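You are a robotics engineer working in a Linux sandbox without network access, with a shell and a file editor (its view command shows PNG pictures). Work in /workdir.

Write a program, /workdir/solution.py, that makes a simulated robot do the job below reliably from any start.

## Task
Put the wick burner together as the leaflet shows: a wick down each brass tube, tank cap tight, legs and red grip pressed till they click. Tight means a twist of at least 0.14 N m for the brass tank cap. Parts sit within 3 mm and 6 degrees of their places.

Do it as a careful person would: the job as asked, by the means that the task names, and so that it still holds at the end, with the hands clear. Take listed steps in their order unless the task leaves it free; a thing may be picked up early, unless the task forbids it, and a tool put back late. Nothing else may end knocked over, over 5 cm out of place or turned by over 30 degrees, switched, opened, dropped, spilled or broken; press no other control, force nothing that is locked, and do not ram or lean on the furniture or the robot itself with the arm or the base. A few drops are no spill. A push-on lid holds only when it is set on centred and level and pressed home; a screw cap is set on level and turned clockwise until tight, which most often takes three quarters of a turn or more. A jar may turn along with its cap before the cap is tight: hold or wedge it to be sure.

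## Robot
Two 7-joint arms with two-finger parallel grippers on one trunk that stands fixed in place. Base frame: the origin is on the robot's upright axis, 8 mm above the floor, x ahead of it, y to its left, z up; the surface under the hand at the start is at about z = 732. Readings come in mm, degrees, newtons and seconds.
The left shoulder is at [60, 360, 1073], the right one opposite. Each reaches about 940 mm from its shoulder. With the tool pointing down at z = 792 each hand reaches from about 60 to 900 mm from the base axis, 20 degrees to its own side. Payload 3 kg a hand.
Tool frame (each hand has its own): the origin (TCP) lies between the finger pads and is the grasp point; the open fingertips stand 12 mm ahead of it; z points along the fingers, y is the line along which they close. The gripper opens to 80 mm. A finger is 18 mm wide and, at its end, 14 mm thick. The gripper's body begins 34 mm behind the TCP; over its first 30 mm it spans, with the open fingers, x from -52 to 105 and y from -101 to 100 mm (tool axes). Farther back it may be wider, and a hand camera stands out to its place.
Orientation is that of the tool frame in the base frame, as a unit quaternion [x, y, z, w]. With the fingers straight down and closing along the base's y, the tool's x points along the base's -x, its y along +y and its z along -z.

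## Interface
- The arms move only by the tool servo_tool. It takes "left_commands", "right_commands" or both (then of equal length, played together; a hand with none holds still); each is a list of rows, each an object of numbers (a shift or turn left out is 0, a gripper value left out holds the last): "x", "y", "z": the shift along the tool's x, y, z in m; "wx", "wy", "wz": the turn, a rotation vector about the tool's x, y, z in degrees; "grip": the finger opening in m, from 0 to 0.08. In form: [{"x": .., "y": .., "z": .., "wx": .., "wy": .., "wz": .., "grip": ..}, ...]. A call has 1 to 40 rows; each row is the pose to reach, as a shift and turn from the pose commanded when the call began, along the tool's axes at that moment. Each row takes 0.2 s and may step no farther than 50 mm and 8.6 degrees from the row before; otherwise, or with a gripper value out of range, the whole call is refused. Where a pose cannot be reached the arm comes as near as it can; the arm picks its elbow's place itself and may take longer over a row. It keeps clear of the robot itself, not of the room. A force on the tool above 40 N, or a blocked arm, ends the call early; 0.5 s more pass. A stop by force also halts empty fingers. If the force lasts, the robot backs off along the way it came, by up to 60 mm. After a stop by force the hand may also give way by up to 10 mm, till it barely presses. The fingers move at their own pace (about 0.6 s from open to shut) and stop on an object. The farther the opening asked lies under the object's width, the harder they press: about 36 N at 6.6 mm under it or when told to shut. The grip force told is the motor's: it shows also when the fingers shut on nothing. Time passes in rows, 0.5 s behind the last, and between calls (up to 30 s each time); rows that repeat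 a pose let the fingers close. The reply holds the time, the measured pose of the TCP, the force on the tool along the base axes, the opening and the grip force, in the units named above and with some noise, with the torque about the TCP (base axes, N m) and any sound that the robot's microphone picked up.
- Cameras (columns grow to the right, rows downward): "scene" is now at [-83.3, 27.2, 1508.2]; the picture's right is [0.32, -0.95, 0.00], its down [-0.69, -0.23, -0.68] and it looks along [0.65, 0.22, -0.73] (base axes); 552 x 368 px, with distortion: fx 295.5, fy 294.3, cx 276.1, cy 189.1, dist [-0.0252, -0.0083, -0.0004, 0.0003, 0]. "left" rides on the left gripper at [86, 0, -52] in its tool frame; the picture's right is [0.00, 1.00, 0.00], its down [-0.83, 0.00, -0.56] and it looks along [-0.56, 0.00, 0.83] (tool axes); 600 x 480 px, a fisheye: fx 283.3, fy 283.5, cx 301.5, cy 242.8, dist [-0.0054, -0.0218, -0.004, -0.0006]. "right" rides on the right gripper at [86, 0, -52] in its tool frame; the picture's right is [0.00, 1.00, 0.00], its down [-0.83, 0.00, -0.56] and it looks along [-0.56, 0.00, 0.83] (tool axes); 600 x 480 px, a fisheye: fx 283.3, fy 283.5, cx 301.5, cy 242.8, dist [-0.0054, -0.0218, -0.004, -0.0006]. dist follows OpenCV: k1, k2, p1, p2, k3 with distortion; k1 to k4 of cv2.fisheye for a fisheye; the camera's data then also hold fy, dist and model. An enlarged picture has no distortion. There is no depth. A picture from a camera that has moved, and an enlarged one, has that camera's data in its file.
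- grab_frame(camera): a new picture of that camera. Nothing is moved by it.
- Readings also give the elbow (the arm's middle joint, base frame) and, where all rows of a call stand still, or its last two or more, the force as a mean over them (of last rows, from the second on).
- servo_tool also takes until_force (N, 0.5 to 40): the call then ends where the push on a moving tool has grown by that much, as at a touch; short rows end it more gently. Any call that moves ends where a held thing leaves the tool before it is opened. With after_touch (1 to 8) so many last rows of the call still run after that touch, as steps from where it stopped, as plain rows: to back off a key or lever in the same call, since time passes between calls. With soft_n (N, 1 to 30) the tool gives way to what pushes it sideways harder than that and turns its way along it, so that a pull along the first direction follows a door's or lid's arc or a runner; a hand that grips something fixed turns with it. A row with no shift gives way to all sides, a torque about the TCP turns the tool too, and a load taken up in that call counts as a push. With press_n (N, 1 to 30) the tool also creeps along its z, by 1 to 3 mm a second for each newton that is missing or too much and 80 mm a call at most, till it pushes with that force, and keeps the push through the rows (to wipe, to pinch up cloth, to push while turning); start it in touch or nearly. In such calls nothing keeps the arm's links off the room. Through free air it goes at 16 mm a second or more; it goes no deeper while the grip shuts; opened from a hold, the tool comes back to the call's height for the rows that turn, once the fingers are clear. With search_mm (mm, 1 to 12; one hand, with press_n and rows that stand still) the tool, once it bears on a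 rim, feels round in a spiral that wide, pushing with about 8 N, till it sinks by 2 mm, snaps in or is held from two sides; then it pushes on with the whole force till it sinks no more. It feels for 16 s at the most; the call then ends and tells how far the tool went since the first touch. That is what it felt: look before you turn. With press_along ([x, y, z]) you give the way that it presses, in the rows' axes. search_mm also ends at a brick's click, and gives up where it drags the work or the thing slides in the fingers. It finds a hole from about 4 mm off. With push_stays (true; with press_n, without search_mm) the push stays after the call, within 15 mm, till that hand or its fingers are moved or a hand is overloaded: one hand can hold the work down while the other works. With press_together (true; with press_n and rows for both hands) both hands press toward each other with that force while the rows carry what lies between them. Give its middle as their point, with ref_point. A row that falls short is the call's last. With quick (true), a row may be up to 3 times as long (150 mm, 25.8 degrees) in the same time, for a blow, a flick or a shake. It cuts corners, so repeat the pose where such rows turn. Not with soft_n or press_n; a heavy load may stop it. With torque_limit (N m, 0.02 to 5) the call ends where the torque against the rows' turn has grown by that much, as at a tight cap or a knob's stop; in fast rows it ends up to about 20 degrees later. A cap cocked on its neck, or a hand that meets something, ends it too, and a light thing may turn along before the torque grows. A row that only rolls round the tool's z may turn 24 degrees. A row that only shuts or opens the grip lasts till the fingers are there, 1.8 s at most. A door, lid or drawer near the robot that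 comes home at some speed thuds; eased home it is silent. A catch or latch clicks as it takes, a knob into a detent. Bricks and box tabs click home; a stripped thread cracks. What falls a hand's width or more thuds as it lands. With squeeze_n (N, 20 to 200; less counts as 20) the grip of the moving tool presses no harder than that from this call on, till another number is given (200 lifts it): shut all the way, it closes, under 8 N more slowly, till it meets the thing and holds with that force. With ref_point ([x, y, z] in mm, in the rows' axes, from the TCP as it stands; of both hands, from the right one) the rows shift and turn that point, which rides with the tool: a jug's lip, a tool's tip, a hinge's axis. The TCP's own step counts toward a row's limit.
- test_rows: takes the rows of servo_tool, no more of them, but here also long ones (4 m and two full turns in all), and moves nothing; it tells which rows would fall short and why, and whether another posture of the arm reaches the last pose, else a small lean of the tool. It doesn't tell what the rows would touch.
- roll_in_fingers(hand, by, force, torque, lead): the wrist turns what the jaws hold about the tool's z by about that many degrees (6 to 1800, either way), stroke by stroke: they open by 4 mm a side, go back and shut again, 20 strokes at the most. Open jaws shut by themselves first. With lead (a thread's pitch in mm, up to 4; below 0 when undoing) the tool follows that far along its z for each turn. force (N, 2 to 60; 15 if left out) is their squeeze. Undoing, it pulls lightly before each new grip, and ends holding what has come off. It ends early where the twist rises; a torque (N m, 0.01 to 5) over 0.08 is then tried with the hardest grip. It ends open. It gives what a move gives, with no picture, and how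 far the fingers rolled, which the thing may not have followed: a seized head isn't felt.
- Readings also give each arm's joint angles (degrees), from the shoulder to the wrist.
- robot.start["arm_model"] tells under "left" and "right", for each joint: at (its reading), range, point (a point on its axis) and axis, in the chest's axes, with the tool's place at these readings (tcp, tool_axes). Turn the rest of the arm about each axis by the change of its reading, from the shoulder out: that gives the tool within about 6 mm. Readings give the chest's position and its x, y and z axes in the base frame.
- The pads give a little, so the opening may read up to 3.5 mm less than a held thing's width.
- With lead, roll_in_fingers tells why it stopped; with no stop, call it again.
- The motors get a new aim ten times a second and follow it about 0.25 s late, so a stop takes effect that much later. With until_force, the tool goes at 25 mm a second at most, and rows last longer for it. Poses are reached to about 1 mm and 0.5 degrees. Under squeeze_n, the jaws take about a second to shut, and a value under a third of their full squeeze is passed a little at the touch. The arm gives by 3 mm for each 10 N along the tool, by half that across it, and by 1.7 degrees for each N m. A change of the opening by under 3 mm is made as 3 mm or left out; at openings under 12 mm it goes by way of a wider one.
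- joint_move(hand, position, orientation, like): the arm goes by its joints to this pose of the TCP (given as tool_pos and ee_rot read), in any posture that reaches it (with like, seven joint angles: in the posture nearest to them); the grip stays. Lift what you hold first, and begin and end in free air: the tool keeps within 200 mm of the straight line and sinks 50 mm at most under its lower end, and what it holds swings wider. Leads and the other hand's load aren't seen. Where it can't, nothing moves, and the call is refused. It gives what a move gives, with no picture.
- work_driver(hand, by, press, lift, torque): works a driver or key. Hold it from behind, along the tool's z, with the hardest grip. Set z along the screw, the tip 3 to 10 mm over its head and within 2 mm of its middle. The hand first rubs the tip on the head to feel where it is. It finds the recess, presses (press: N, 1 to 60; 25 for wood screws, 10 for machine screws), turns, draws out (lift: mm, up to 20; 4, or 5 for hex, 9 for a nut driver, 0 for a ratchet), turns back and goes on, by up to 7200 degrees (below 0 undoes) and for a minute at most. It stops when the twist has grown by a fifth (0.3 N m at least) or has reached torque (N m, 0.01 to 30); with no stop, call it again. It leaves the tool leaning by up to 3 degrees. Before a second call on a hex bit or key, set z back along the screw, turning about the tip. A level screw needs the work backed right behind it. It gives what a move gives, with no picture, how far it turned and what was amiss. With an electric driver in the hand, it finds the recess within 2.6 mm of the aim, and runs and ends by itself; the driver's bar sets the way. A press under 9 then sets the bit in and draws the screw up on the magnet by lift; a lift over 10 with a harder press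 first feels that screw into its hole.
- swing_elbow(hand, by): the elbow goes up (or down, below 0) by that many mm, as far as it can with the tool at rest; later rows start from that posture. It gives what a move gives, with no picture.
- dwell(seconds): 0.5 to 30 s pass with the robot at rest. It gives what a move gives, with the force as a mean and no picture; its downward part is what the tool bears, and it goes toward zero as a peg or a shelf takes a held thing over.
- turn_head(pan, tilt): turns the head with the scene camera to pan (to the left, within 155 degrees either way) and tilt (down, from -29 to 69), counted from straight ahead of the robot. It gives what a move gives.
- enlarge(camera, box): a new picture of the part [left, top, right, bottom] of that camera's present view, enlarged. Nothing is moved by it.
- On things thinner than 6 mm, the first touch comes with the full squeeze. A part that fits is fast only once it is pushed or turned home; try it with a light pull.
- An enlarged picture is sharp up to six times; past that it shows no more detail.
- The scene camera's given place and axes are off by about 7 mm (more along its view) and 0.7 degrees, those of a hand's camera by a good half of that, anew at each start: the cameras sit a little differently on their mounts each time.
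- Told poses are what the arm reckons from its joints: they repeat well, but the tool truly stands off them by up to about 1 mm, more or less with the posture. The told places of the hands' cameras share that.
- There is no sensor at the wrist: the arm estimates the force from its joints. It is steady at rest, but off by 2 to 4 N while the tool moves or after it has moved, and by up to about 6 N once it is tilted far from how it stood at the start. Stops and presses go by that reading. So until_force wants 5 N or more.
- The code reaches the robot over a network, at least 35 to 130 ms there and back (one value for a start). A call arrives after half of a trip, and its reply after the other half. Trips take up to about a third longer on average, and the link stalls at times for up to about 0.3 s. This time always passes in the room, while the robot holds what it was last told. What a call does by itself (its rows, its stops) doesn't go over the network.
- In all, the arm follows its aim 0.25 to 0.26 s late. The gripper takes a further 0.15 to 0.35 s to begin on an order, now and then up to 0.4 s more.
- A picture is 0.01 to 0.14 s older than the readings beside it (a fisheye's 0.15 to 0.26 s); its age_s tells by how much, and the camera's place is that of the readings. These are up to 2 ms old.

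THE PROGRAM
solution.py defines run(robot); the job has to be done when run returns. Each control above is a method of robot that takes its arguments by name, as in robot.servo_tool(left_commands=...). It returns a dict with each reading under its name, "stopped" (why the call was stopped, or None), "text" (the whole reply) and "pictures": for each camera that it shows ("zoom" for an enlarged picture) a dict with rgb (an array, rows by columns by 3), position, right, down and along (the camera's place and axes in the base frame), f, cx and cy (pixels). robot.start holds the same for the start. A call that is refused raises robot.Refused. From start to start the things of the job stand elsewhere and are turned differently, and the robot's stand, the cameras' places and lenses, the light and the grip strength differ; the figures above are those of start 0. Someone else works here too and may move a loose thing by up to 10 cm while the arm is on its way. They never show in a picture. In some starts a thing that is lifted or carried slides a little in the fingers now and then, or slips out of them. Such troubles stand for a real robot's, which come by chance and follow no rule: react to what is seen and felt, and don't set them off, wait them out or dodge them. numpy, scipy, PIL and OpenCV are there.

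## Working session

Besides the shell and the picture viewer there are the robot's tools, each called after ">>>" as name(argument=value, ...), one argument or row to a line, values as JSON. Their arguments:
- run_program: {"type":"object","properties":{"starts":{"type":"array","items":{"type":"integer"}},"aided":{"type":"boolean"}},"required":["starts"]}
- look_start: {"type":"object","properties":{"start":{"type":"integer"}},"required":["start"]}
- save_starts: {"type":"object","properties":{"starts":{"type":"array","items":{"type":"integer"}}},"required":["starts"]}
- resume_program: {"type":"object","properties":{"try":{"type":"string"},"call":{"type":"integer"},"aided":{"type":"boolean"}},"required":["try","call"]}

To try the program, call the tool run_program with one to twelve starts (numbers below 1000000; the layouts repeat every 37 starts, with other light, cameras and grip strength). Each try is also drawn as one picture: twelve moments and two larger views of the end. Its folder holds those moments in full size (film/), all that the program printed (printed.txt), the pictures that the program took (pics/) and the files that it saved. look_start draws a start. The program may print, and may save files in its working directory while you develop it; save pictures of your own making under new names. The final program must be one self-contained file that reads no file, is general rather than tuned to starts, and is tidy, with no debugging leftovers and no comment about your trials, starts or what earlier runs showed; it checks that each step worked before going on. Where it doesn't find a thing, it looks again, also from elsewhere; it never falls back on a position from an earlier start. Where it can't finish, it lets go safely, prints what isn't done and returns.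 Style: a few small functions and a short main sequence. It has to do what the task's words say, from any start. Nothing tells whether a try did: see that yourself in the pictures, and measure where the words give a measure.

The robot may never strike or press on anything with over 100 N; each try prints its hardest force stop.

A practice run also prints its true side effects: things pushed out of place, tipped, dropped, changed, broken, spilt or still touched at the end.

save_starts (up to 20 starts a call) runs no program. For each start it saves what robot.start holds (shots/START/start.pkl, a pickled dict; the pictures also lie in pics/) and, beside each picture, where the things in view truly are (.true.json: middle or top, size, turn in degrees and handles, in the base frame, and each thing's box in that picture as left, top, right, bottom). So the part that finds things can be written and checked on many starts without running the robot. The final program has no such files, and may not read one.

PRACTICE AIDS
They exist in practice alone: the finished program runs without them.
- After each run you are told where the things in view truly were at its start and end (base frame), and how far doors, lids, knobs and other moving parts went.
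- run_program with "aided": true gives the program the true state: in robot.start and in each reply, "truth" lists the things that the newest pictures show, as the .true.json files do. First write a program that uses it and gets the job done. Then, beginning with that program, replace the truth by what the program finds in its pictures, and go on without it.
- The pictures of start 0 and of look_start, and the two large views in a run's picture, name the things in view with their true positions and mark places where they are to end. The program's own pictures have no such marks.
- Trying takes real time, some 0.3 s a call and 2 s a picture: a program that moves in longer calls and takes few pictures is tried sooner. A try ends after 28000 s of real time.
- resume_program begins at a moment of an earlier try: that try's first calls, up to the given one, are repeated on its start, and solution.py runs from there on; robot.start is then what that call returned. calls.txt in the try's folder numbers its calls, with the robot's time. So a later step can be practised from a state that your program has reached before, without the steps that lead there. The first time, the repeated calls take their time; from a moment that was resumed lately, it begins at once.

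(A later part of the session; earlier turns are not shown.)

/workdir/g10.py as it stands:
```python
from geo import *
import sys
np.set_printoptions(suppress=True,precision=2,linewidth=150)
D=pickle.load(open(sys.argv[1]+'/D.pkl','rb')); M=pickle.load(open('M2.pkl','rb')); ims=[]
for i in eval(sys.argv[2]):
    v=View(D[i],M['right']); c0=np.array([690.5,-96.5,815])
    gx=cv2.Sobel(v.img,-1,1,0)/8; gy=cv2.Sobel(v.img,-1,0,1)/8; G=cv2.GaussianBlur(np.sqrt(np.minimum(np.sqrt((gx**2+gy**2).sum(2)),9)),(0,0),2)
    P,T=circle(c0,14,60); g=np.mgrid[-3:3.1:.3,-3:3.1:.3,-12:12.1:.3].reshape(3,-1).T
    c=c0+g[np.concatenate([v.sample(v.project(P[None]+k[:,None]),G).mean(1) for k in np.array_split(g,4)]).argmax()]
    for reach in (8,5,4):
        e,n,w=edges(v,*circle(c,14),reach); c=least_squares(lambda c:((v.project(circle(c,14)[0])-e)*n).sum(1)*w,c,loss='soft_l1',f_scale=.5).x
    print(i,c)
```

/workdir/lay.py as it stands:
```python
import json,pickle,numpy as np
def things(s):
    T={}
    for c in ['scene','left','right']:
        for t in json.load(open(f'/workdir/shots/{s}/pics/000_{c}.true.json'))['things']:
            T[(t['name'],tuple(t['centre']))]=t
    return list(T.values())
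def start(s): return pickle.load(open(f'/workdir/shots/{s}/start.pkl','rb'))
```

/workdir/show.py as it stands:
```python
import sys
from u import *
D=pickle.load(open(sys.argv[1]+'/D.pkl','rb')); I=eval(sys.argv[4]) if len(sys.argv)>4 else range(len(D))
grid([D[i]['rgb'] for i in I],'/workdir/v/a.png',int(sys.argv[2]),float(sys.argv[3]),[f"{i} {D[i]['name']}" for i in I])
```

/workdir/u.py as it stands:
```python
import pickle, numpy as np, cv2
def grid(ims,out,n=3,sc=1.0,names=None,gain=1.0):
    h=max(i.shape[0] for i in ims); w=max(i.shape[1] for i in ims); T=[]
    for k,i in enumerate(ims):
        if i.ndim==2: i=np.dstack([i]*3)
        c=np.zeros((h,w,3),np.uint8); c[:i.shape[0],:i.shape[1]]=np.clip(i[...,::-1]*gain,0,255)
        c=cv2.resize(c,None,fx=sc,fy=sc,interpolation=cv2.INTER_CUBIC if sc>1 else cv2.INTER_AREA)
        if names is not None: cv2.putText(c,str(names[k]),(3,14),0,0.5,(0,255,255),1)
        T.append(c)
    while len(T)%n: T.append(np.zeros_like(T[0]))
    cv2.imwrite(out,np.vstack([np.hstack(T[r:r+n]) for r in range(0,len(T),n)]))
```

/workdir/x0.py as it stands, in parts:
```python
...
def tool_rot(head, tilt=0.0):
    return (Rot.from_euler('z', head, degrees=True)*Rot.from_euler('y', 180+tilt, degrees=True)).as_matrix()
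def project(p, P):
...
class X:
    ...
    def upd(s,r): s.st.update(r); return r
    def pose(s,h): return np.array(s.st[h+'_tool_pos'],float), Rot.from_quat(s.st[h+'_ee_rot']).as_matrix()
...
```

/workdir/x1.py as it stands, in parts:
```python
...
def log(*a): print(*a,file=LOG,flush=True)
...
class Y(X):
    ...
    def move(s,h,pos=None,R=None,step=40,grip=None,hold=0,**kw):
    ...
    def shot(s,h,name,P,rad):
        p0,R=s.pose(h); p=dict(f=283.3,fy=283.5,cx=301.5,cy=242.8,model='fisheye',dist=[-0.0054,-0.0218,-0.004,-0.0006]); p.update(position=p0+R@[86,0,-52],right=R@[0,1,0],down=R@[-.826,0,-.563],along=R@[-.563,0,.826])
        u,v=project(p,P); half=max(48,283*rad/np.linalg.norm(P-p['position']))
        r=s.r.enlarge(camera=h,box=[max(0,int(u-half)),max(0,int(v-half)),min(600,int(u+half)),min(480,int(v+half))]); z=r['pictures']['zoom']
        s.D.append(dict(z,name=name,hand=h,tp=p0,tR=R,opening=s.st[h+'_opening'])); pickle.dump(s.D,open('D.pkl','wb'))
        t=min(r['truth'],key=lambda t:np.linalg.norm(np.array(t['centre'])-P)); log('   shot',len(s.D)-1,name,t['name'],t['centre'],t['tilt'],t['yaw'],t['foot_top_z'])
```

```bash
cd /workdir && python3 - <<'E'
import pickle
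from u import *
D=pickle.load(open('runs/008_start7/D.pkl','rb')); E=pickle.load(open('runs/009_start7/D.pkl','rb'))
print([(i,d['name']) for i,d in enumerate(D)])
I=[d for d in D if d['name']=='cap'][-2:]+E
print([d['tp'] for d in I])
grid([d['rgb'] for d in I],'v/a.png',3,1)
E
grep -n "" runs/008_start7/log.txt | cut -c1-170 | sed -n 1,70p; cat runs/008_start7/calls.txt | cut -c1-100 | head -5
```

```text
[(0, 'grip'), (1, 'grip'), (2, 'grip'), (3, 'cap'), (4, 'cap'), (5, 'cap'), (6, 'cap'), (7, 'small'), (8, 'small'), (9, 'small'), (10, 'spreader'), (11, 'spreader'), (12, 'spreader'), (13, 'large'), (14, 'large')]
[array([691.2, -97.4, 847.9]), array([690.3, -97. , 847.9]), array([689.8, -98.6, 853.6])]
1:-- grip
2:r [ 557.6 -166.8  777. ] e [0.1 0.2 0. ] F [-1.8, 0.5, 2.6] T [-0.09, -0.21, -0.21] op 30.1 0.1 
3:r [ 557.6 -166.9  777. ] e [0.1 0.1 0. ] F [-2.0, 0.6, 2.8] T [-0.09, -0.22, -0.2] op 19.5 27.1 
4:   shot 0 grip flame spreader [575.0, -225.0, 768.0] 0 175.0 [755.0, 782.0]
5:   shot 1 grip wick burner tank [645.0, -5.0, 789.0] 0 -93.0 [745.0, 833.0]
6:r [545.3   0.9 822.6] e [0.5 0.3 6.1] F [-0.3, -0.7, 1.8] T [-0.09, -0.04, 0.01] op 19.5 27.4 {'stopped': "stopped in row 12 (right hand): the force on the tool changed
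7:r [546.4   0.6 820.2] e [ 1.1 -0.3 -2.4] F [-8.7, -7.8, 29.6] T [-0.19, -0.08, -0.07] op 19.2 26.7 {'heard': 'snap'}
8:   shot 2 grip wick burner tank [645.0, -5.0, 789.0] 0 -94.0 [745.0, 833.0]
9:-- cap
10:r [ 608.7 -170.9  769. ] e [-1.8  0.6 -3. ] F [-2.9, 0.5, 1.0] T [-0.04, -0.32, -0.13] op 40.3 0.0 {'stopped': "stopped in row 6 (right hand): the force on the tool ch
11:r [ 608.8 -171.9  769.3] e [ 0.1 -1.   0.3] F [-4.1, -0.5, 1.0] T [-0.03, -0.38, -0.1] op 29.8 26.5 
12:   shot 3 cap large pierced sleeve [701.0, -221.0, 787.0] 0 175.0 [755.0, 819.0]
13:   shot 4 cap wick burner tank [645.0, -5.0, 789.0] 0 -94.0 [745.0, 833.0]
14:r [690.1 -95.8 819. ] e [-0.4  0.4 14. ] F [-1.2, -0.2, 4.4] T [-0.06, -0.12, -0.04] op 29.4 27.0 {'stopped': "stopped in row 7 (right hand): the force on the tool cha
15:   shot 5 cap wick burner tank [645.0, -6.0, 789.0] 0 -94.0 [745.0, 833.0]
16:r [691.  -96.8 816.9] e [ 0.5 -0.6 -0.1] F [-2.9, 0.3, 0.5] T [-0.04, -0.28, -0.02] op 37.4 0.0 
17:r [691.1 -96.7 816.7] e [ 0.6 -0.5 -0.3] F [-3.0, 0.2, 0.4] T [-0.03, -0.29, -0.01] op 29.4 26.8 
18:r [690.8 -97.1 816.6] e [ 0.3 -0.9 -0.4] F [-1.5, -1.7, 1.5] T [0.13, -0.16, -0.11] op 29.4 27.3 
19:r [690.5 -97.3 816.5] e [-0.  -1.1 -0.5] F [-1.3, 0.2, 1.7] T [-0.05, 0.06, -0.1] op 29.4 27.4 
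20:r [690.5 -97.5 816.4] e [-0.  -1.3 -0.6] F [-4.5, -1.0, -0.2] T [0.08, -0.17, -0.02] op 29.4 27.1 
21:r [690.5 -97.4 816.3] e [-0.  -1.2 -0.7] F [-6.2, -1.3, 2.0] T [0.03, -0.29, -0.03] op 29.4 26.8 
22:r [690.8 -96.8 816.9] e [ 0.3 -0.6 -0.1] F [-2.9, 0.0, -1.0] T [-0.02, -0.34, -0.07] op 29.8 26.8 
23:r [690.7 -97.  816.8] e [ 0.2 -0.8 -0.2] F [-0.7, -0.3, -0.7] T [0.04, -0.04, -0.07] op 29.8 27.0 
24:r [690.5 -97.1 816.7] e [-0.  -0.9 -0.3] F [-0.9, -1.8, -0.5] T [0.02, -0.17, -0.12] op 29.8 27.2 
25:r [690.3 -97.2 816.5] e [-0.2 -1.  -0.5] F [-3.9, -2.4, 0.8] T [0.07, -0.15, -0.16] op 29.8 27.1 
26:r [690.3 -97.1 816.4] e [-0.2 -0.9 -0.6] F [-5.4, -1.1, 1.6] T [-0.05, -0.22, -0.07] op 29.8 26.3 
27:r [690.9 -97.2 815.8] e [ 0.4 -1.  -0.7] F [-0.9, 0.8, -0.3] T [-0.2, -0.09, -0.09] op 30.1 26.8 
28:r [690.7 -97.4 815.7] e [ 0.2 -1.2 -0.8] F [-2.1, -2.5, -0.3] T [0.05, -0.27, -0.02] op 30.1 27.1 
29:r [690.5 -97.6 815.6] e [-0.  -1.4 -0.9] F [-1.3, -4.2, 0.1] T [0.02, -0.12, -0.13] op 30.1 26.5 
30:r [690.3 -97.4 816. ] e [-0.2 -1.2 -0.5] F [-4.0, -2.1, 0.0] T [0.01, -0.3, -0.02] op 30.1 27.1 
31:r [690.3 -97.3 815.8] e [-0.2 -1.1 -0.7] F [-4.7, 0.7, 0.1] T [-0.1, -0.19, -0.04] op 30.1 27.2 
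32:r [690.2 -96.7 815.7] e [-0.3 -0.5 -0.3] F [-2.1, -0.4, -0.7] T [0.06, -0.21, -0.11] op 30.4 27.2 
33:r [690.1 -96.7 815.6] e [-0.4 -0.5 -0.4] F [-1.0, 1.3, -0.2] T [0.11, 0.0, -0.06] op 30.1 28.0 
34:r [690.2 -96.7 815.5] e [-0.3 -0.5 -0.5] F [-3.7, -1.0, -1.1] T [0.13, -0.19, -0.11] op 30.1 27.0 
35:r [690.1 -96.8 815.3] e [-0.4 -0.6 -0.7] F [-0.8, 3.4, 1.7] T [-0.08, -0.27, -0.01] op 30.1 27.4 
36:r [690.2 -96.8 815.2] e [-0.3 -0.6 -0.8] F [0.8, 0.3, 1.0] T [-0.01, -0.11, -0.09] op 30.1 27.6 
37:r [690.7 -97.1 815. ] e [ 0.2 -0.9 -0.5] F [-2.3, 0.5, 0.0] T [-0.08, -0.27, -0.1] op 30.1 27.3 
38:r [690.6 -97.2 814.9] e [ 0.1 -1.  -0.6] F [-0.4, -0.3, 0.6] T [-0.02, -0.09, -0.23] op 30.1 26.9 
39:r [690.5 -97.3 814.8] e [-0.  -1.1 -0.7] F [-1.6, 0.8, 0.5] T [-0.1, -0.16, -0.06] op 30.1 27.4 
40:r [690.4 -97.3 814.6] e [-0.1 -1.1 -0.9] F [-1.3, 0.7, 0.6] T [-0.09, -0.12, -0.07] op 30.1 27.2 
41:r [690.8 -97.2 814.5] e [ 0.3 -1.  -1. ] F [-1.6, 1.8, -3.3] T [-0.19, -0.14, -0.02] op 30.1 26.7 
42:r [691.2 -97.1 814.4] e [ 0.7 -0.9 -0.6] F [-0.1, 0.8, -0.5] T [-0.18, 0.13, -0.09] op 30.1 26.7 
43:r [691.1 -97.3 814.3] e [ 0.6 -1.1 -0.7] F [-0.9, -0.3, -0.6] T [-0.08, -0.1, -0.05] op 30.1 27.0 
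44:r [691.  -97.3 814.2] e [ 0.5 -1.1 -0.8] F [-2.3, -0.4, 2.5] T [-0.01, -0.12, -0.07] op 30.1 26.9 
45:r [690.8 -97.3 814.1] e [ 0.3 -1.1 -0.9] F [-2.3, -0.9, -0.1] T [0.03, -0.28, -0.12] op 30.1 27.2 
46:r [690.4 -97.5 814. ] e [-0.1 -1.3 -1. ] F [-0.8, 0.0, -2.4] T [-0.11, -0.17, -0.12] op 30.1 27.0 
47:r [691.1 -96.9 814.3] e [ 0.6 -0.7 -0.2] F [-0.3, -0.5, -0.7] T [-0.12, -0.1, -0.12] op 29.4 26.5 
48:r [691.1 -97.  814.2] e [ 0.6 -0.8 -0.3] F [-1.7, -1.6, 0.5] T [0.06, -0.21, -0.1] op 29.4 27.3 
49:r [690.9 -97.3 814.2] e [ 0.4 -1.1 -0.3] F [-1.4, 1.2, 0.0] T [-0.1, -0.08, -0.09] op 29.4 26.4 
50:r [690.8 -97.3 814. ] e [ 0.3 -1.1 -0.5] F [-3.8, 0.1, 0.5] T [-0.1, -0.33, -0.04] op 29.4 26.9 
51:r [690.7 -97.3 813.9] e [ 0.2 -1.1 -0.6] F [-0.5, -0.5, 0.1] T [0.02, -0.05, -0.15] op 29.4 27.1 
52:r [690.2 -97.  813.7] e [-0.3 -0.8 -0.3] F [-2.4, 0.4, 0.4] T [-0.05, -0.09, 0.0] op 29.4 27.0 
53:r [690.3 -97.  813.6] e [-0.2 -0.8 -0.4] F [-0.7, 1.1, 0.8] T [-0.26, 0.02, -0.07] op 29.4 27.0 
54:r [690.4 -96.9 813.5] e [-0.1 -0.7 -0.5] F [-0.7, -0.6, -0.1] T [-0.02, 0.0, -0.09] op 29.4 26.9 
55:r [690.4 -96.9 813.4] e [-0.1 -0.7 -0.6] F [-1.2, 0.1, 1.4] T [-0.03, -0.06, -0.07] op 29.4 27.1 
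56:r [690.5 -96.9 813.2] e [-0.  -0.7 -0.8] F [-1.9, -0.3, -0.2] T [0.01, -0.17, 0.04] op 29.4 26.4 
57:   shot 6 cap wick burner tank [646.0, -7.0, 789.0] 0 -94.0 [745.0, 833.0]
58:-- small
59:r [ 489.  -337.1  855. ] e [ 1.  -0.1 13. ] F [-2.2, 0.7, 1.9] T [-0.12, -0.42, -0.04] op 77.8 0.0 {'stopped': 'stopped in row 5 (right hand): the force on the tool pa
60:r [ 488.9 -336.9  854.2] e [ 0.9  0.1 42.2] F [-1.6, -0.7, 2.5] T [-0.1, -0.2, -0.15] op 77.8 0.0 {'stopped': "stopped in row 3 (right hand): the force on the tool cha
61:r [ 488.8 -337.4  854.8] e [-0.1 -0.5  0.6] F [-1.9, 1.5, 4.2] T [-0.2, -0.35, -0.05] op 0.0 21.0 {'stops so far': '1, the hardest at 40 N'}
62:r [ 490.3 -338.1 1009.8] e [ 1.4 -1.2 -0.2] F [-0.9, 0.6, 0.2] T [-0.13, -0.05, -0.3] op 0.0 20.7 {'stops so far': '1, the hardest at 40 N'}
63:   shot 7 small burner leg [529.0, -411.0, 832.0] 0 175.0 [763.0, 902.0]
64:r [ 647.4   -6.8 1009.7] e [ 1.8 -1.1 -0.3] F [0.5, -1.3, -1.0] T [0.09, 0.03, -0.04] op 0.0 21.0 {'stops so far': '1, the hardest at 40 N'}
65:r [645.7  -6.2 905.4] e [ 0.1 -0.5 -0.6] F [-1.5, -0.4, 2.2] T [-0.1, -0.17, -0.04] op 0.0 20.8 {'stops so far': '1, the hardest at 40 N'}
66:   shot 8 small wick burner tank [646.0, -7.0, 789.0] 0 -94.0 [745.0, 833.0]
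67:r [645.4  -6.2 881.5] e [-0.2 -0.5 -0.5] F [-1.3, 0.3, -0.1] T [-0.08, -0.13, -0.08] op 0.0 21.2 {'stops so far': '1, the hardest at 40 N'}
68:r [645.4  -6.2 881.5] e [-0.2 -0.5 -0.5] F [-1.2, 0.2, -0.1] T [-0.07, -0.12, -0.08] op 69.8 0.0 {'stops so far': '1, the hardest at 40 N'}
69:r [645.9  -6.2 925.1] e [ 0.3 -0.5 -0.9] F [0.5, -1.0, 1.6] T [-0.03, 0.02, -0.2] op 69.8 0.1 {'stops so far': '1, the hardest at 40 N'}
70:   shot 9 small wick burner tank [646.0, -7.0, 789.0] 0 -94.0 [745.0, 833.0]
1 1.6 s servo_tool
2 2.3 s servo_tool
3 4.7 s servo_tool
4 6.5 s servo_tool
5 8.4 s servo_tool
```

View /workdir/v/a.png

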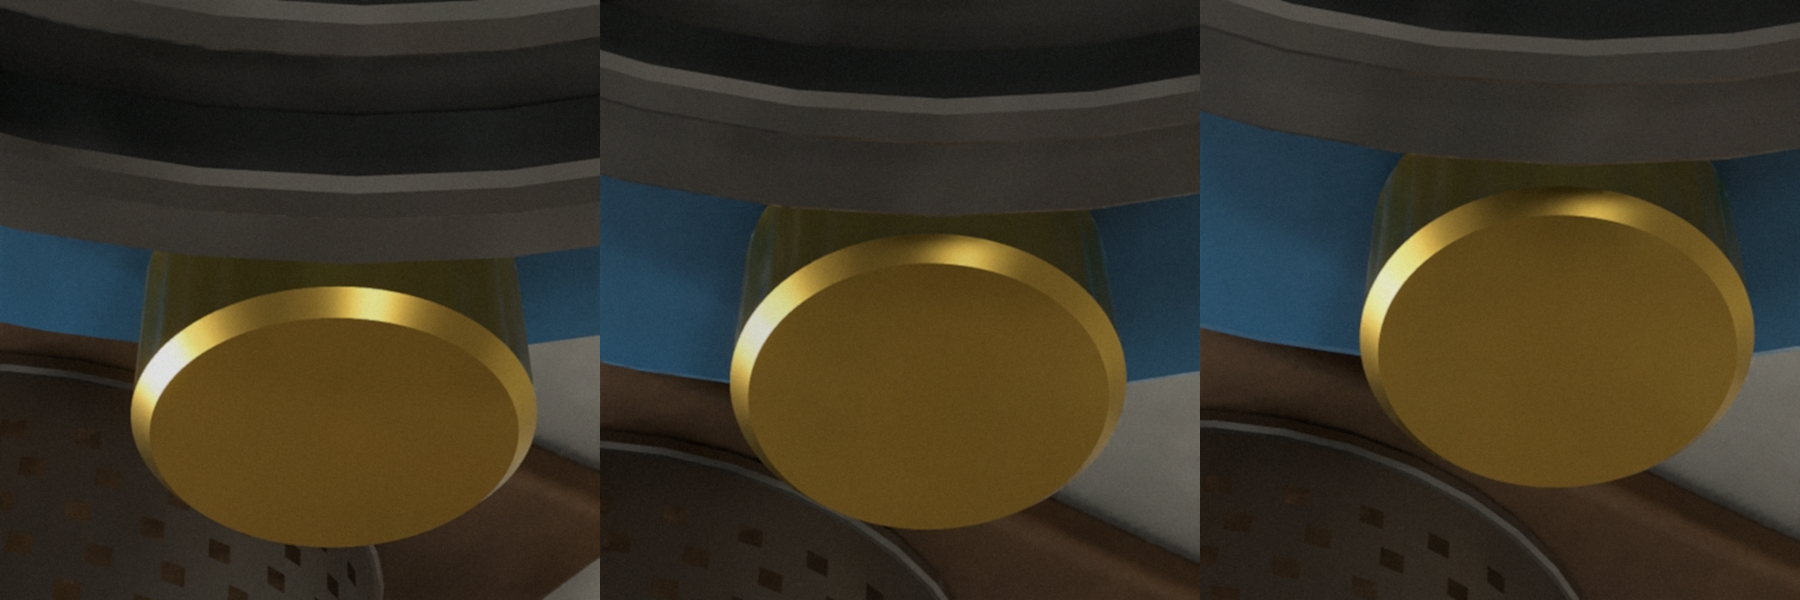

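```bash
cd /workdir && grep -n enlarge runs/008_start7/calls.txt | head -12; ls runs/009_start7; cat x0.py x1.py > solution.py; cat >> solution.py <<'E'
def run(robot):
    x=Y(robot); h='right'; Z=np.array([0,0,1.]); yaw=-93.6
    p=np.array([689.8,-98.,813.])
    def look():
        x.move(h,p+35*Z); x.move(h,None,tool_rot(yaw+30));  x.shot(h,'cap',p,25)
    x.move(h,grip=37); look()
    for k in range(12):
        x.move(h,None,tool_rot(yaw+30+30)); x.move(h,p,step=10)
        r=x.upd(robot.roll_in_fingers(hand=h,by=60,force=20,torque=.25,lead=3))
        log({k:str(v)[:200] for k,v in r.items() if k not in robot.start or k in('stopped','time','right_ft_torque','right_opening','right_tool_pos')},Rot.from_matrix(x.pose(h)[1]@tool_rot(yaw+60).T).as_rotvec(degrees=True))
        x.cmd[h]=x.pose(h); x.move(h,grip=37); look()
E
```

```text
8:8 12.2 s enlarge
11:11 16.4 s enlarge
16:16 25.6 s enlarge
23:23 36.8 s enlarge
26:26 39.6 s enlarge
30:30 43.6 s enlarge
91:91 127.1 s enlarge
98:98 139.7 s enlarge
101:101 143.5 s enlarge
105:105 148.9 s enlarge
112:112 161.1 s enlarge
115:115 164.5 s enlarge
D.pkl
calls.txt
film
film.png
log.txt
pics
printed.txt
solution.py
```

>>> resume_program(
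  try="008_start7",
  call=91,
  aided=true,
)

```text
start 7: the program ran to its end; ended at 316 s after 88 calls; force stops 0; side effects: none; picture: runs/010_start7/film.png
truly, at the start (base frame, mm): wick burner tank middle [645.0, -5.0, 789.0], turned -93.0 degrees; cotton wick middle [602.0, 432.0, 780.0], turned -5.0 degrees; cotton wick middle [632.0, 430.0, 780.0], turned -5.0 degrees; cotton wick middle [662.0, 427.0, 780.0], turned -5.0 degrees; cotton wick middle [692.0, 424.0, 780.0], turned -5.0 degrees; cotton wick middle [722.0, 422.0, 780.0], turned -5.0 degrees; cotton wick middle [752.0, 419.0, 780.0], turned -5.0 degrees; cotton wick middle [782.0, 417.0, 780.0], turned -5.0 degrees; cotton wick middle [812.0, 414.0, 780.0], turned -5.0 degrees; small pierced sleeve middle [493.0, -337.0, 783.0], turned -112.0 degrees; large pierced sleeve middle [701.0, -221.0, 787.0], turned 175.0 degrees; burner jacket middle [715.0, -386.0, 799.0], turned 8.0 degrees; flame spreader middle [575.0, -225.0, 768.0], turned 175.0 degrees; pan ring middle [708.0, 243.0, 767.0], turned -89.0 degrees; burner leg middle [529.0, -411.0, 832.0], turned 175.0 degrees; burner leg middle [578.0, -416.0, 832.0], turned 175.0 degrees
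truly, at the end (base frame, mm): wick burner tank middle [645.0, -8.0, 789.0], turned -94.0 degrees; cotton wick middle [602.0, 432.0, 780.0], turned -5.0 degrees; cotton wick middle [632.0, 430.0, 780.0], turned -5.0 degrees; cotton wick middle [662.0, 427.0, 780.0], turned -5.0 degrees; cotton wick middle [692.0, 424.0, 780.0], turned -5.0 degrees; small pierced sleeve middle [493.0, -337.0, 783.0], turned -112.0 degrees; large pierced sleeve middle [701.0, -221.0, 787.0], turned 175.0 degrees; burner jacket middle [715.0, -386.0, 799.0], turned 8.0 degrees; flame spreader middle [575.0, -225.0, 768.0], turned 171.0 degrees; pan ring middle [708.0, 243.0, 767.0], turned -89.0 degrees; burner leg middle [529.0, -411.0, 832.0], turned 175.0 degrees; burner leg middle [578.0, -416.0, 832.0], turned 175.0 degrees; burner leg middle [557.0, -371.0, 832.0], turned 175.0 degrees; brass tank cap middle [689.0, -98.0, 801.0], turned -19.0 degrees; red lever grip middle [546.0, 0.0, 811.0], turned -118.0 degrees; burner parts board middle [644.0, -296.0, 762.0], turned 175.0 degrees
```

```bash
cd /workdir && cat runs/010_start7/log.txt | grep -v "^r " | cut -c1-700; python3 g10.py runs/010_start7 "range(13)"
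```

```text
   shot 0 cap brass tank cap [690.0, -97.0, 804.0] 0 8.0 [796.0, 812.0]
{'stopped': 'None', 'time': '139.1', 'left_mean force': '[1.25, 0.68, 1.72]', 'right_tool_pos': '[690.2, -97.4, 812.7]', 'right_mean force': '[-2.26, 0.76, 0.22]', 'right_ft_torque': '[-0.09, -0.19, -0.06]', 'right_opening': '46.7', 'fingers rolled': '60.0', 'strokes': '1'} [ -0.15  -0.08 -60.21]
   shot 1 cap brass tank cap [690.0, -97.0, 804.0] 0 -49.0 [796.0, 812.0]
{'stopped': 'None', 'time': '151.5', 'left_mean force': '[2.19, 0.73, 1.3]', 'right_tool_pos': '[690.2, -97.8, 812.6]', 'right_mean force': '[-1.2, -0.29, 2.32]', 'right_ft_torque': '[-0.07, -0.15, -0.15]', 'right_opening': '45.8', 'fingers rolled': '60.0', 'strokes': '1'} [  0.11  -0.03 -59.8 ]
   shot 2 cap brass tank cap [690.0, -97.0, 803.0] 0 -109.0 [795.0, 811.0]
{'stopped': 'None', 'time': '163.8', 'left_mean force': '[1.89, 0.06, 0.77]', 'right_tool_pos': '[689.9, -97.6, 812.5]', 'right_mean force': '[-0.93, -1.14, -0.36]', 'right_ft_torque': '[-0.07, -0.27, -0.11]', 'right_opening': '45.8', 'fingers rolled': '60.0', 'strokes': '1'} [  0.26   0.05 -59.8 ]
   shot 3 cap brass tank cap [690.0, -97.0, 803.0] 0 -169.0 [795.0, 811.0]
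{'stopped': 'None', 'time': '176.3', 'left_mean force': '[1.96, -0.7, 0.4]', 'right_tool_pos': '[689.8, -97.9, 812.9]', 'right_mean force': '[0.01, 0.81, -0.25]', 'right_ft_torque': '[-0.07, 0.0, -0.16]', 'right_opening': '45.8', 'fingers rolled': '60.0', 'strokes': '1'} [  0.     0.   -60.21]
   shot 4 cap brass tank cap [690.0, -98.0, 802.0] 0 131.0 [794.0, 810.0]
{'stopped': 'None', 'time': '188.8', 'left_mean force': '[2.23, 0.1, -0.32]', 'right_tool_pos': '[690.0, -97.4, 812.0]', 'right_mean force': '[-1.85, 0.28, 0.86]', 'right_ft_torque': '[-0.17, -0.17, -0.01]', 'right_opening': '45.8', 'fingers rolled': '60.0', 'strokes': '1'} [ -0.19   0.18 -59.96]
   shot 5 cap brass tank cap [690.0, -98.0, 802.0] 0 71.0 [794.0, 810.0]
{'stopped': 'None', 'time': '201.6', 'left_mean force': '[1.95, 0.49, 1.03]', 'right_tool_pos': '[689.8, -98.1, 812.8]', 'right_mean force': '[-0.96, -0.24, -0.5]', 'right_ft_torque': '[0.03, -0.17, -0.03]', 'right_opening': '45.4', 'fingers rolled': '60.0', 'strokes': '1'} [  0.    0.  -59.8]
   shot 6 cap brass tank cap [690.0, -98.0, 801.0] 0 11.0 [793.0, 809.0]
{'stopped': 'the twist at the wrist rose to the torque asked for', 'time': '221.6', 'left_mean force': '[1.31, 0.8, 1.07]', 'right_tool_pos': '[689.9, -98.0, 812.6]', 'right_mean force': '[-2.75, -0.28, -0.08]', 'right_ft_torque': '[-0.04, -0.24, 0.0]', 'right_opening': '45.4', 'fingers rolled': '12.0', 'strokes': '2'} [ -0.22   0.07 -28.92]
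   shot 7 cap brass tank cap [688.0, -98.0, 801.0] 0 -18.0 [793.0, 809.0]
{'stopped': 'the twist at the wrist rose to the torque asked for', 'time': '239.6', 'left_mean force': '[0.65, 1.43, 1.0]', 'right_tool_pos': '[689.5, -98.9, 812.8]', 'right_mean force': '[-0.92, -0.57, 0.24]', 'right_ft_torque': '[0.03, -0.12, -0.08]', 'right_opening': '45.4', 'fingers rolled': '2.0', 'strokes': '2'} [ 0.    0.   -1.68]
   shot 8 cap brass tank cap [689.0, -98.0, 801.0] 0 -19.0 [793.0, 809.0]
{'stopped': 'the twist at the wrist rose to the torque asked for', 'time': '258.0', 'left_mean force': '[1.62, 1.78, 1.89]', 'right_tool_pos': '[689.5, -98.7, 812.9]', 'right_mean force': '[0.02, 0.82, 1.23]', 'right_ft_torque': '[-0.24, -0.1, -0.08]', 'right_opening': '45.8', 'fingers rolled': '2.0', 'strokes': '2'} [-0.11  0.03 -3.23]
   shot 9 cap brass tank cap [689.0, -98.0, 801.0] 0 -19.0 [793.0, 809.0]
{'stopped': 'the twist at the wrist rose to the torque asked for', 'time': '276.2', 'left_mean force': '[2.35, 1.94, 1.17]', 'right_tool_pos': '[689.4, -98.6, 812.9]', 'right_mean force': '[-2.34, 1.15, 1.59]', 'right_ft_torque': '[-0.15, -0.23, -0.12]', 'right_opening': '45.8', 'fingers rolled': '1.0', 'strokes': '2'} [-0.14 -0.08 -1.68]
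   shot 10 cap brass tank cap [689.0, -98.0, 801.0] 0 -19.0 [793.0, 809.0]
{'stopped': 'the twist at the wrist rose to the torque asked for', 'time': '294.6', 'left_mean force': '[1.4, 1.31, 0.38]', 'right_tool_pos': '[689.3, -98.1, 813.5]', 'right_mean force': '[-0.25, 1.1, 0.66]', 'right_ft_torque': '[-0.24, 0.07, -0.01]', 'right_opening': '45.8', 'fingers rolled': '1.0', 'strokes': '2'} [ 0.03  0.11 -2.04]
   shot 11 cap brass tank cap [689.0, -98.0, 801.0] 0 -19.0 [793.0, 809.0]
{'stopped': 'the twist at the wrist rose to the torque asked for', 'time': '313.0', 'left_mean force': '[1.07, 1.44, -0.42]', 'right_tool_pos': '[689.4, -98.3, 812.5]', 'right_mean force': '[-1.64, 2.45, 1.45]', 'right_ft_torque': '[-0.3, -0.14, -0.17]', 'right_opening': '45.4', 'fingers rolled': '1.0', 'strokes': '2'} [ 0.    0.   -1.57]
   shot 12 cap brass tank cap [689.0, -98.0, 801.0] 0 -19.0 [793.0, 809.0]
0 [690.   -97.5  813.26]
1 [689.8  -97.25 813.37]
2 [689.73 -98.25 812.76]
3 [689.41 -98.4  813.05]
4 [689.76 -99.   812.36]
5 [688.93 -96.89 811.47]
6 [689.63 -99.16 810.96]
7 [687.7  -99.   810.36]
8 [688.47 -97.91 810.56]
9 [688.12 -98.24 810.43]
10 [688.38 -97.9  810.72]
11 [688.77 -96.97 810.85]
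12 [687.92 -96.88 810.34]
```

```bash
cd /workdir
python3 - <<'E'
import pickle
D=pickle.load(open('runs/005_start7/D.pkl','rb'))
print([(i,d['name'],int(d['f'])) for i,d in enumerate(D)])
E
python3 show.py runs/005_start7 10 0.3
```

```text
[(0, 'tubes', 1040), (1, 'tank', 530), (2, 'tubes', 1094), (3, 'tank', 565), (4, 'tubes', 930), (5, 'tank', 451), (6, 'tubes', 1249), (7, 'tank', 637), (8, 'tubes', 1038), (9, 'tank', 537), (10, 'tubes', 1038), (11, 'tank', 517), (12, 'fing', 280), (13, 'fing1', 1094), (14, 'fing1', 1100), (15, 'fing', 501), (16, 'fing1', 1234), (17, 'fing1', 1237), (18, 'fing', 822), (19, 'fing', 1177), (20, 'fing', 280), (21, 'fing1', 1094), (22, 'fing1', 1100), (23, 'spreader', 1427), (24, 'cap', 1665), (25, 'grip', 1699), (26, 'spreader', 1694), (27, 'cap', 1687), (28, 'grip', 1711), (29, 'spreader', 1550), (30, 'cap', 1711), (31, 'grip', 1706), (32, 'small', 1432), (33, 'large', 946), (34, 'jacket', 749), (35, 'legs', 635), (36, 'legtop', 925), (37, 'small', 1397), (38, 'large', 748), (39, 'jacket', 1043), (40, 'legs', 951), (41, 'legtop', 1267), (42, 'small', 1345), (43, 'large', 1594), (44, 'jacket', 861), (45, 'legs', 551), (46, 'legtop', 1002), (47, 'ring', 488), (48, 'wick', 1426), (49, 'wicks', 354), (50, 'ring', 751), (51, 'wick', 1119), (52, 'wicks', 224), (53, 'ring', 245), (54, 'wick', 1619), (55, 'wicks', 601), (56, 'tubes', 1046), (57, 'tubes', 1093), (58, 'tubes', 936), (59, 'tubes', 1251), (60, 'tubes', 1047), (61, 'fing', 280), (62, 'fing1', 1094), (63, 'fing1', 1100), (64, 'fing', 822)]
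```

View /workdir/v/a.png

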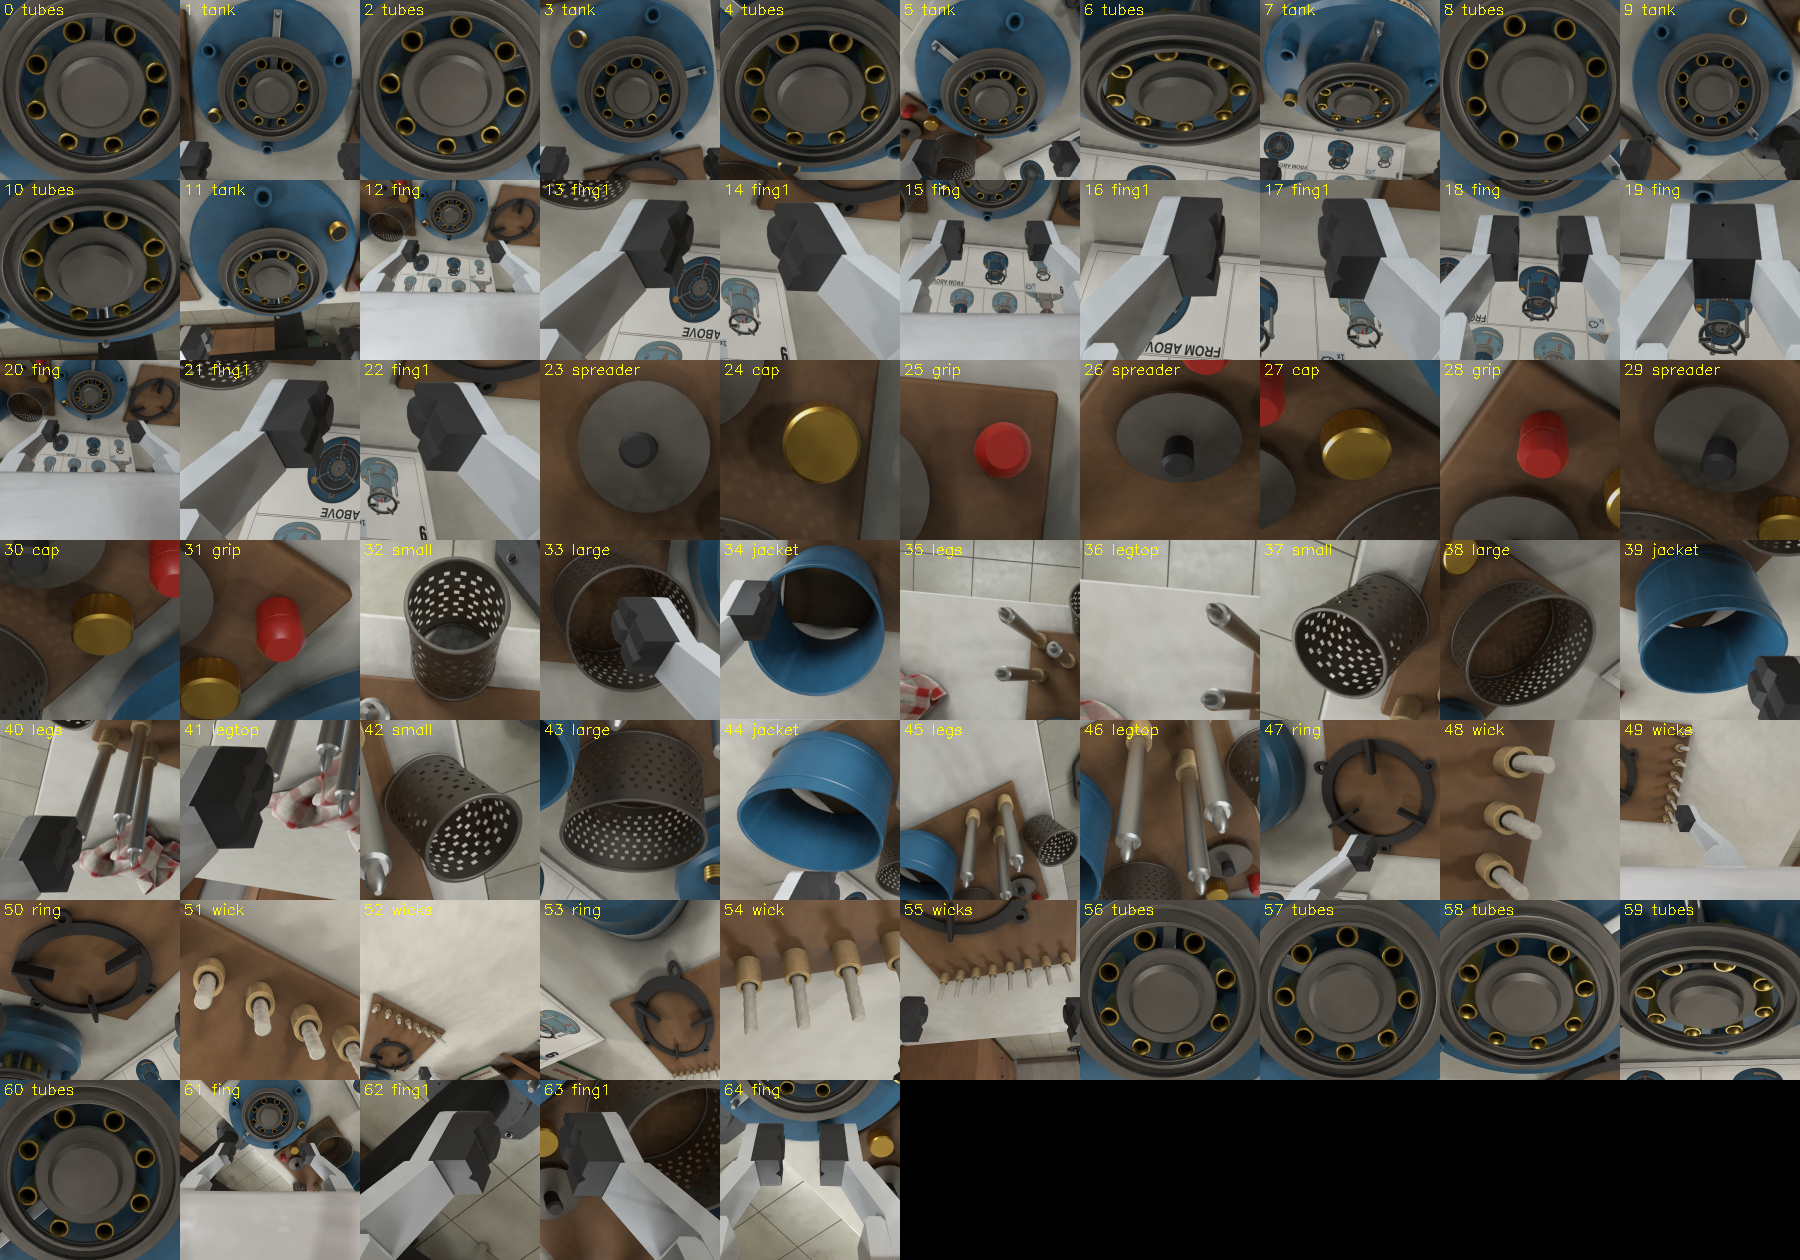

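```bash
cd /workdir && python3 - <<'E'
from lay import *
from u import *
import x0
ims=[];N=[]
for s in [0,2,7,14,19,20,23,29,30]:
    p=start(s)['pictures']['scene']; T=things(s); t=[t for t in T if 'tank' in t['name']][0]; c=np.array(t['centre'],float); c[2]=t['foot_top_z'][0]
    g=np.mgrid[450:-300:-1.5,600:-600:-2.].transpose(1,2,0); P=np.dstack([g+c[:2],np.full(g.shape[:2],c[2])])
    p=dict(p,model='radial'); uv=x0.project(p,P).astype(np.float32); im=cv2.remap(p['rgb'],uv[...,0],uv[...,1],cv2.INTER_CUBIC)
    for r in (122,200,250): cv2.ellipse(im,(300,300),(int(r/2),int(r/1.5)),0,0,360,(0,255,0),1)
    ims.append(im);N.append(s)
grid(ims,'v/a.png',3,.8,N)
E
```

```text
(no output)
```

View /workdir/v/a.png

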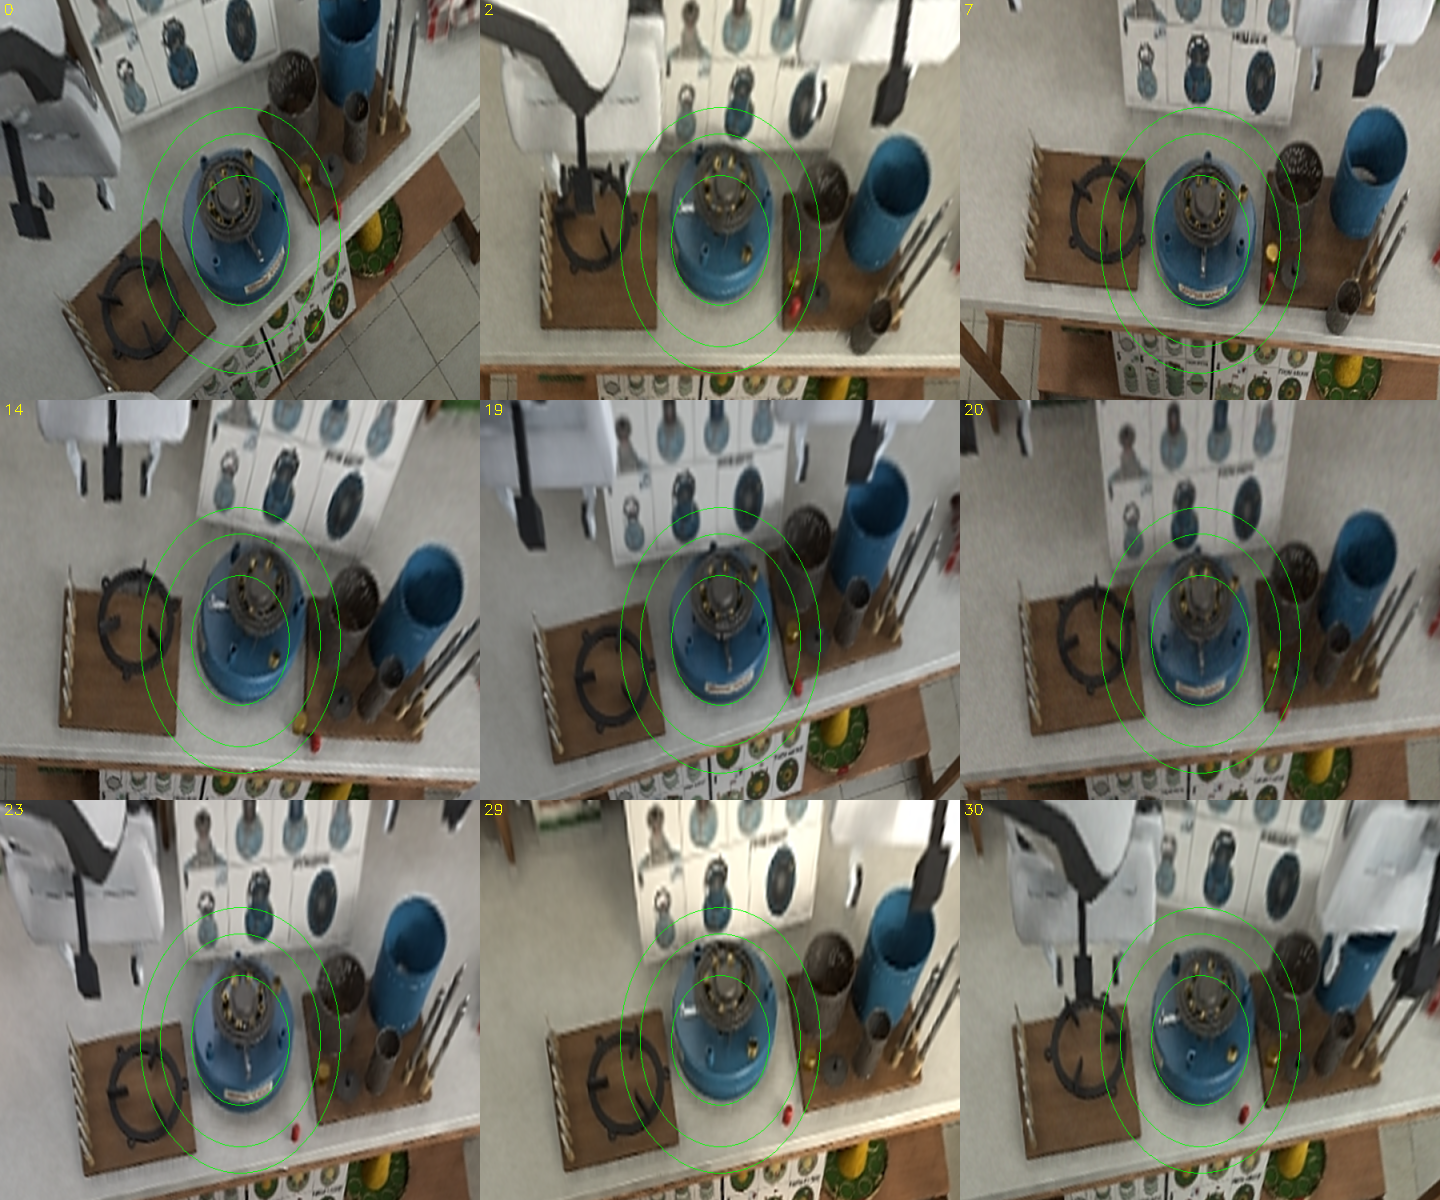

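```bash
cd /workdir && python3 - <<'E'
from lay import *
from u import *
p=start(20)['pictures']['scene']
import x0
t=[t for t in things(20) if 'tank' in t['name']][0]; c=np.array(t['centre'],float); print(c,t['foot_top_z'])
u,v=x0.project(dict(p,model='radial'),c).astype(int); print(u,v)
grid([p['rgb'][max(v-110,0):v+10,u-80:u+80]],'v/a.png',1,5); print(u-80,max(v-110,0))
E
```

```text
[ 711. -115.  777.] [733.0, 821.0]
262 159
182 49
```

View /workdir/v/a.png

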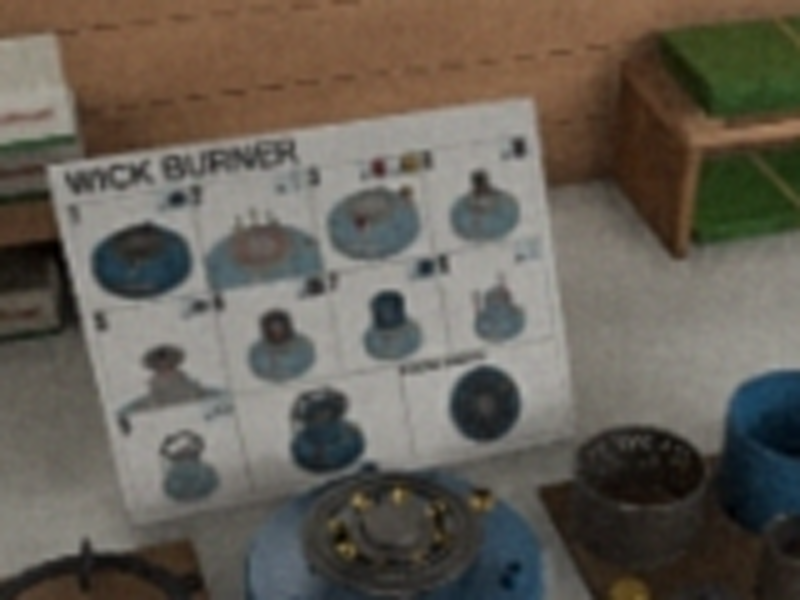

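```bash
cd /workdir && python3 - <<'E'
from lay import *
from scipy.optimize import least_squares
import x0
p=dict(start(20)['pictures']['scene'],model='radial')
uv=(np.array([[128,526],[574,434],[532,96],[47,164]])+.5)/5-.5+[182,49]
def pts(q):
    x,y,a,w,h,l=q; e=np.array([np.cos(a),np.sin(a),0]); s=np.array([-e[1],e[0],0]); up=e*np.sin(l)+np.array([0,0,np.cos(l)]); c=np.array([x,y,735])
    return np.array([c+s*w/2,c-s*w/2,c-s*w/2+h*up,c+s*w/2+h*up])
r=least_squares(lambda q:(x0.project(p,pts(q))-uv).ravel(),[900,-100,0,400,300,.4]); print(r.x,np.degrees(r.x[[2,5]]),r.fun.round(1))
E
```

```text
[ 8.64711614e+02 -9.85424519e+01  1.08326276e-01  4.12937714e+02
  2.96612397e+02  5.23393858e-01] [ 6.20663841 29.9882591 ] [ 0.4 -0.5  0.1  0.4 -0.  -0.1 -0.4  0.2]
```

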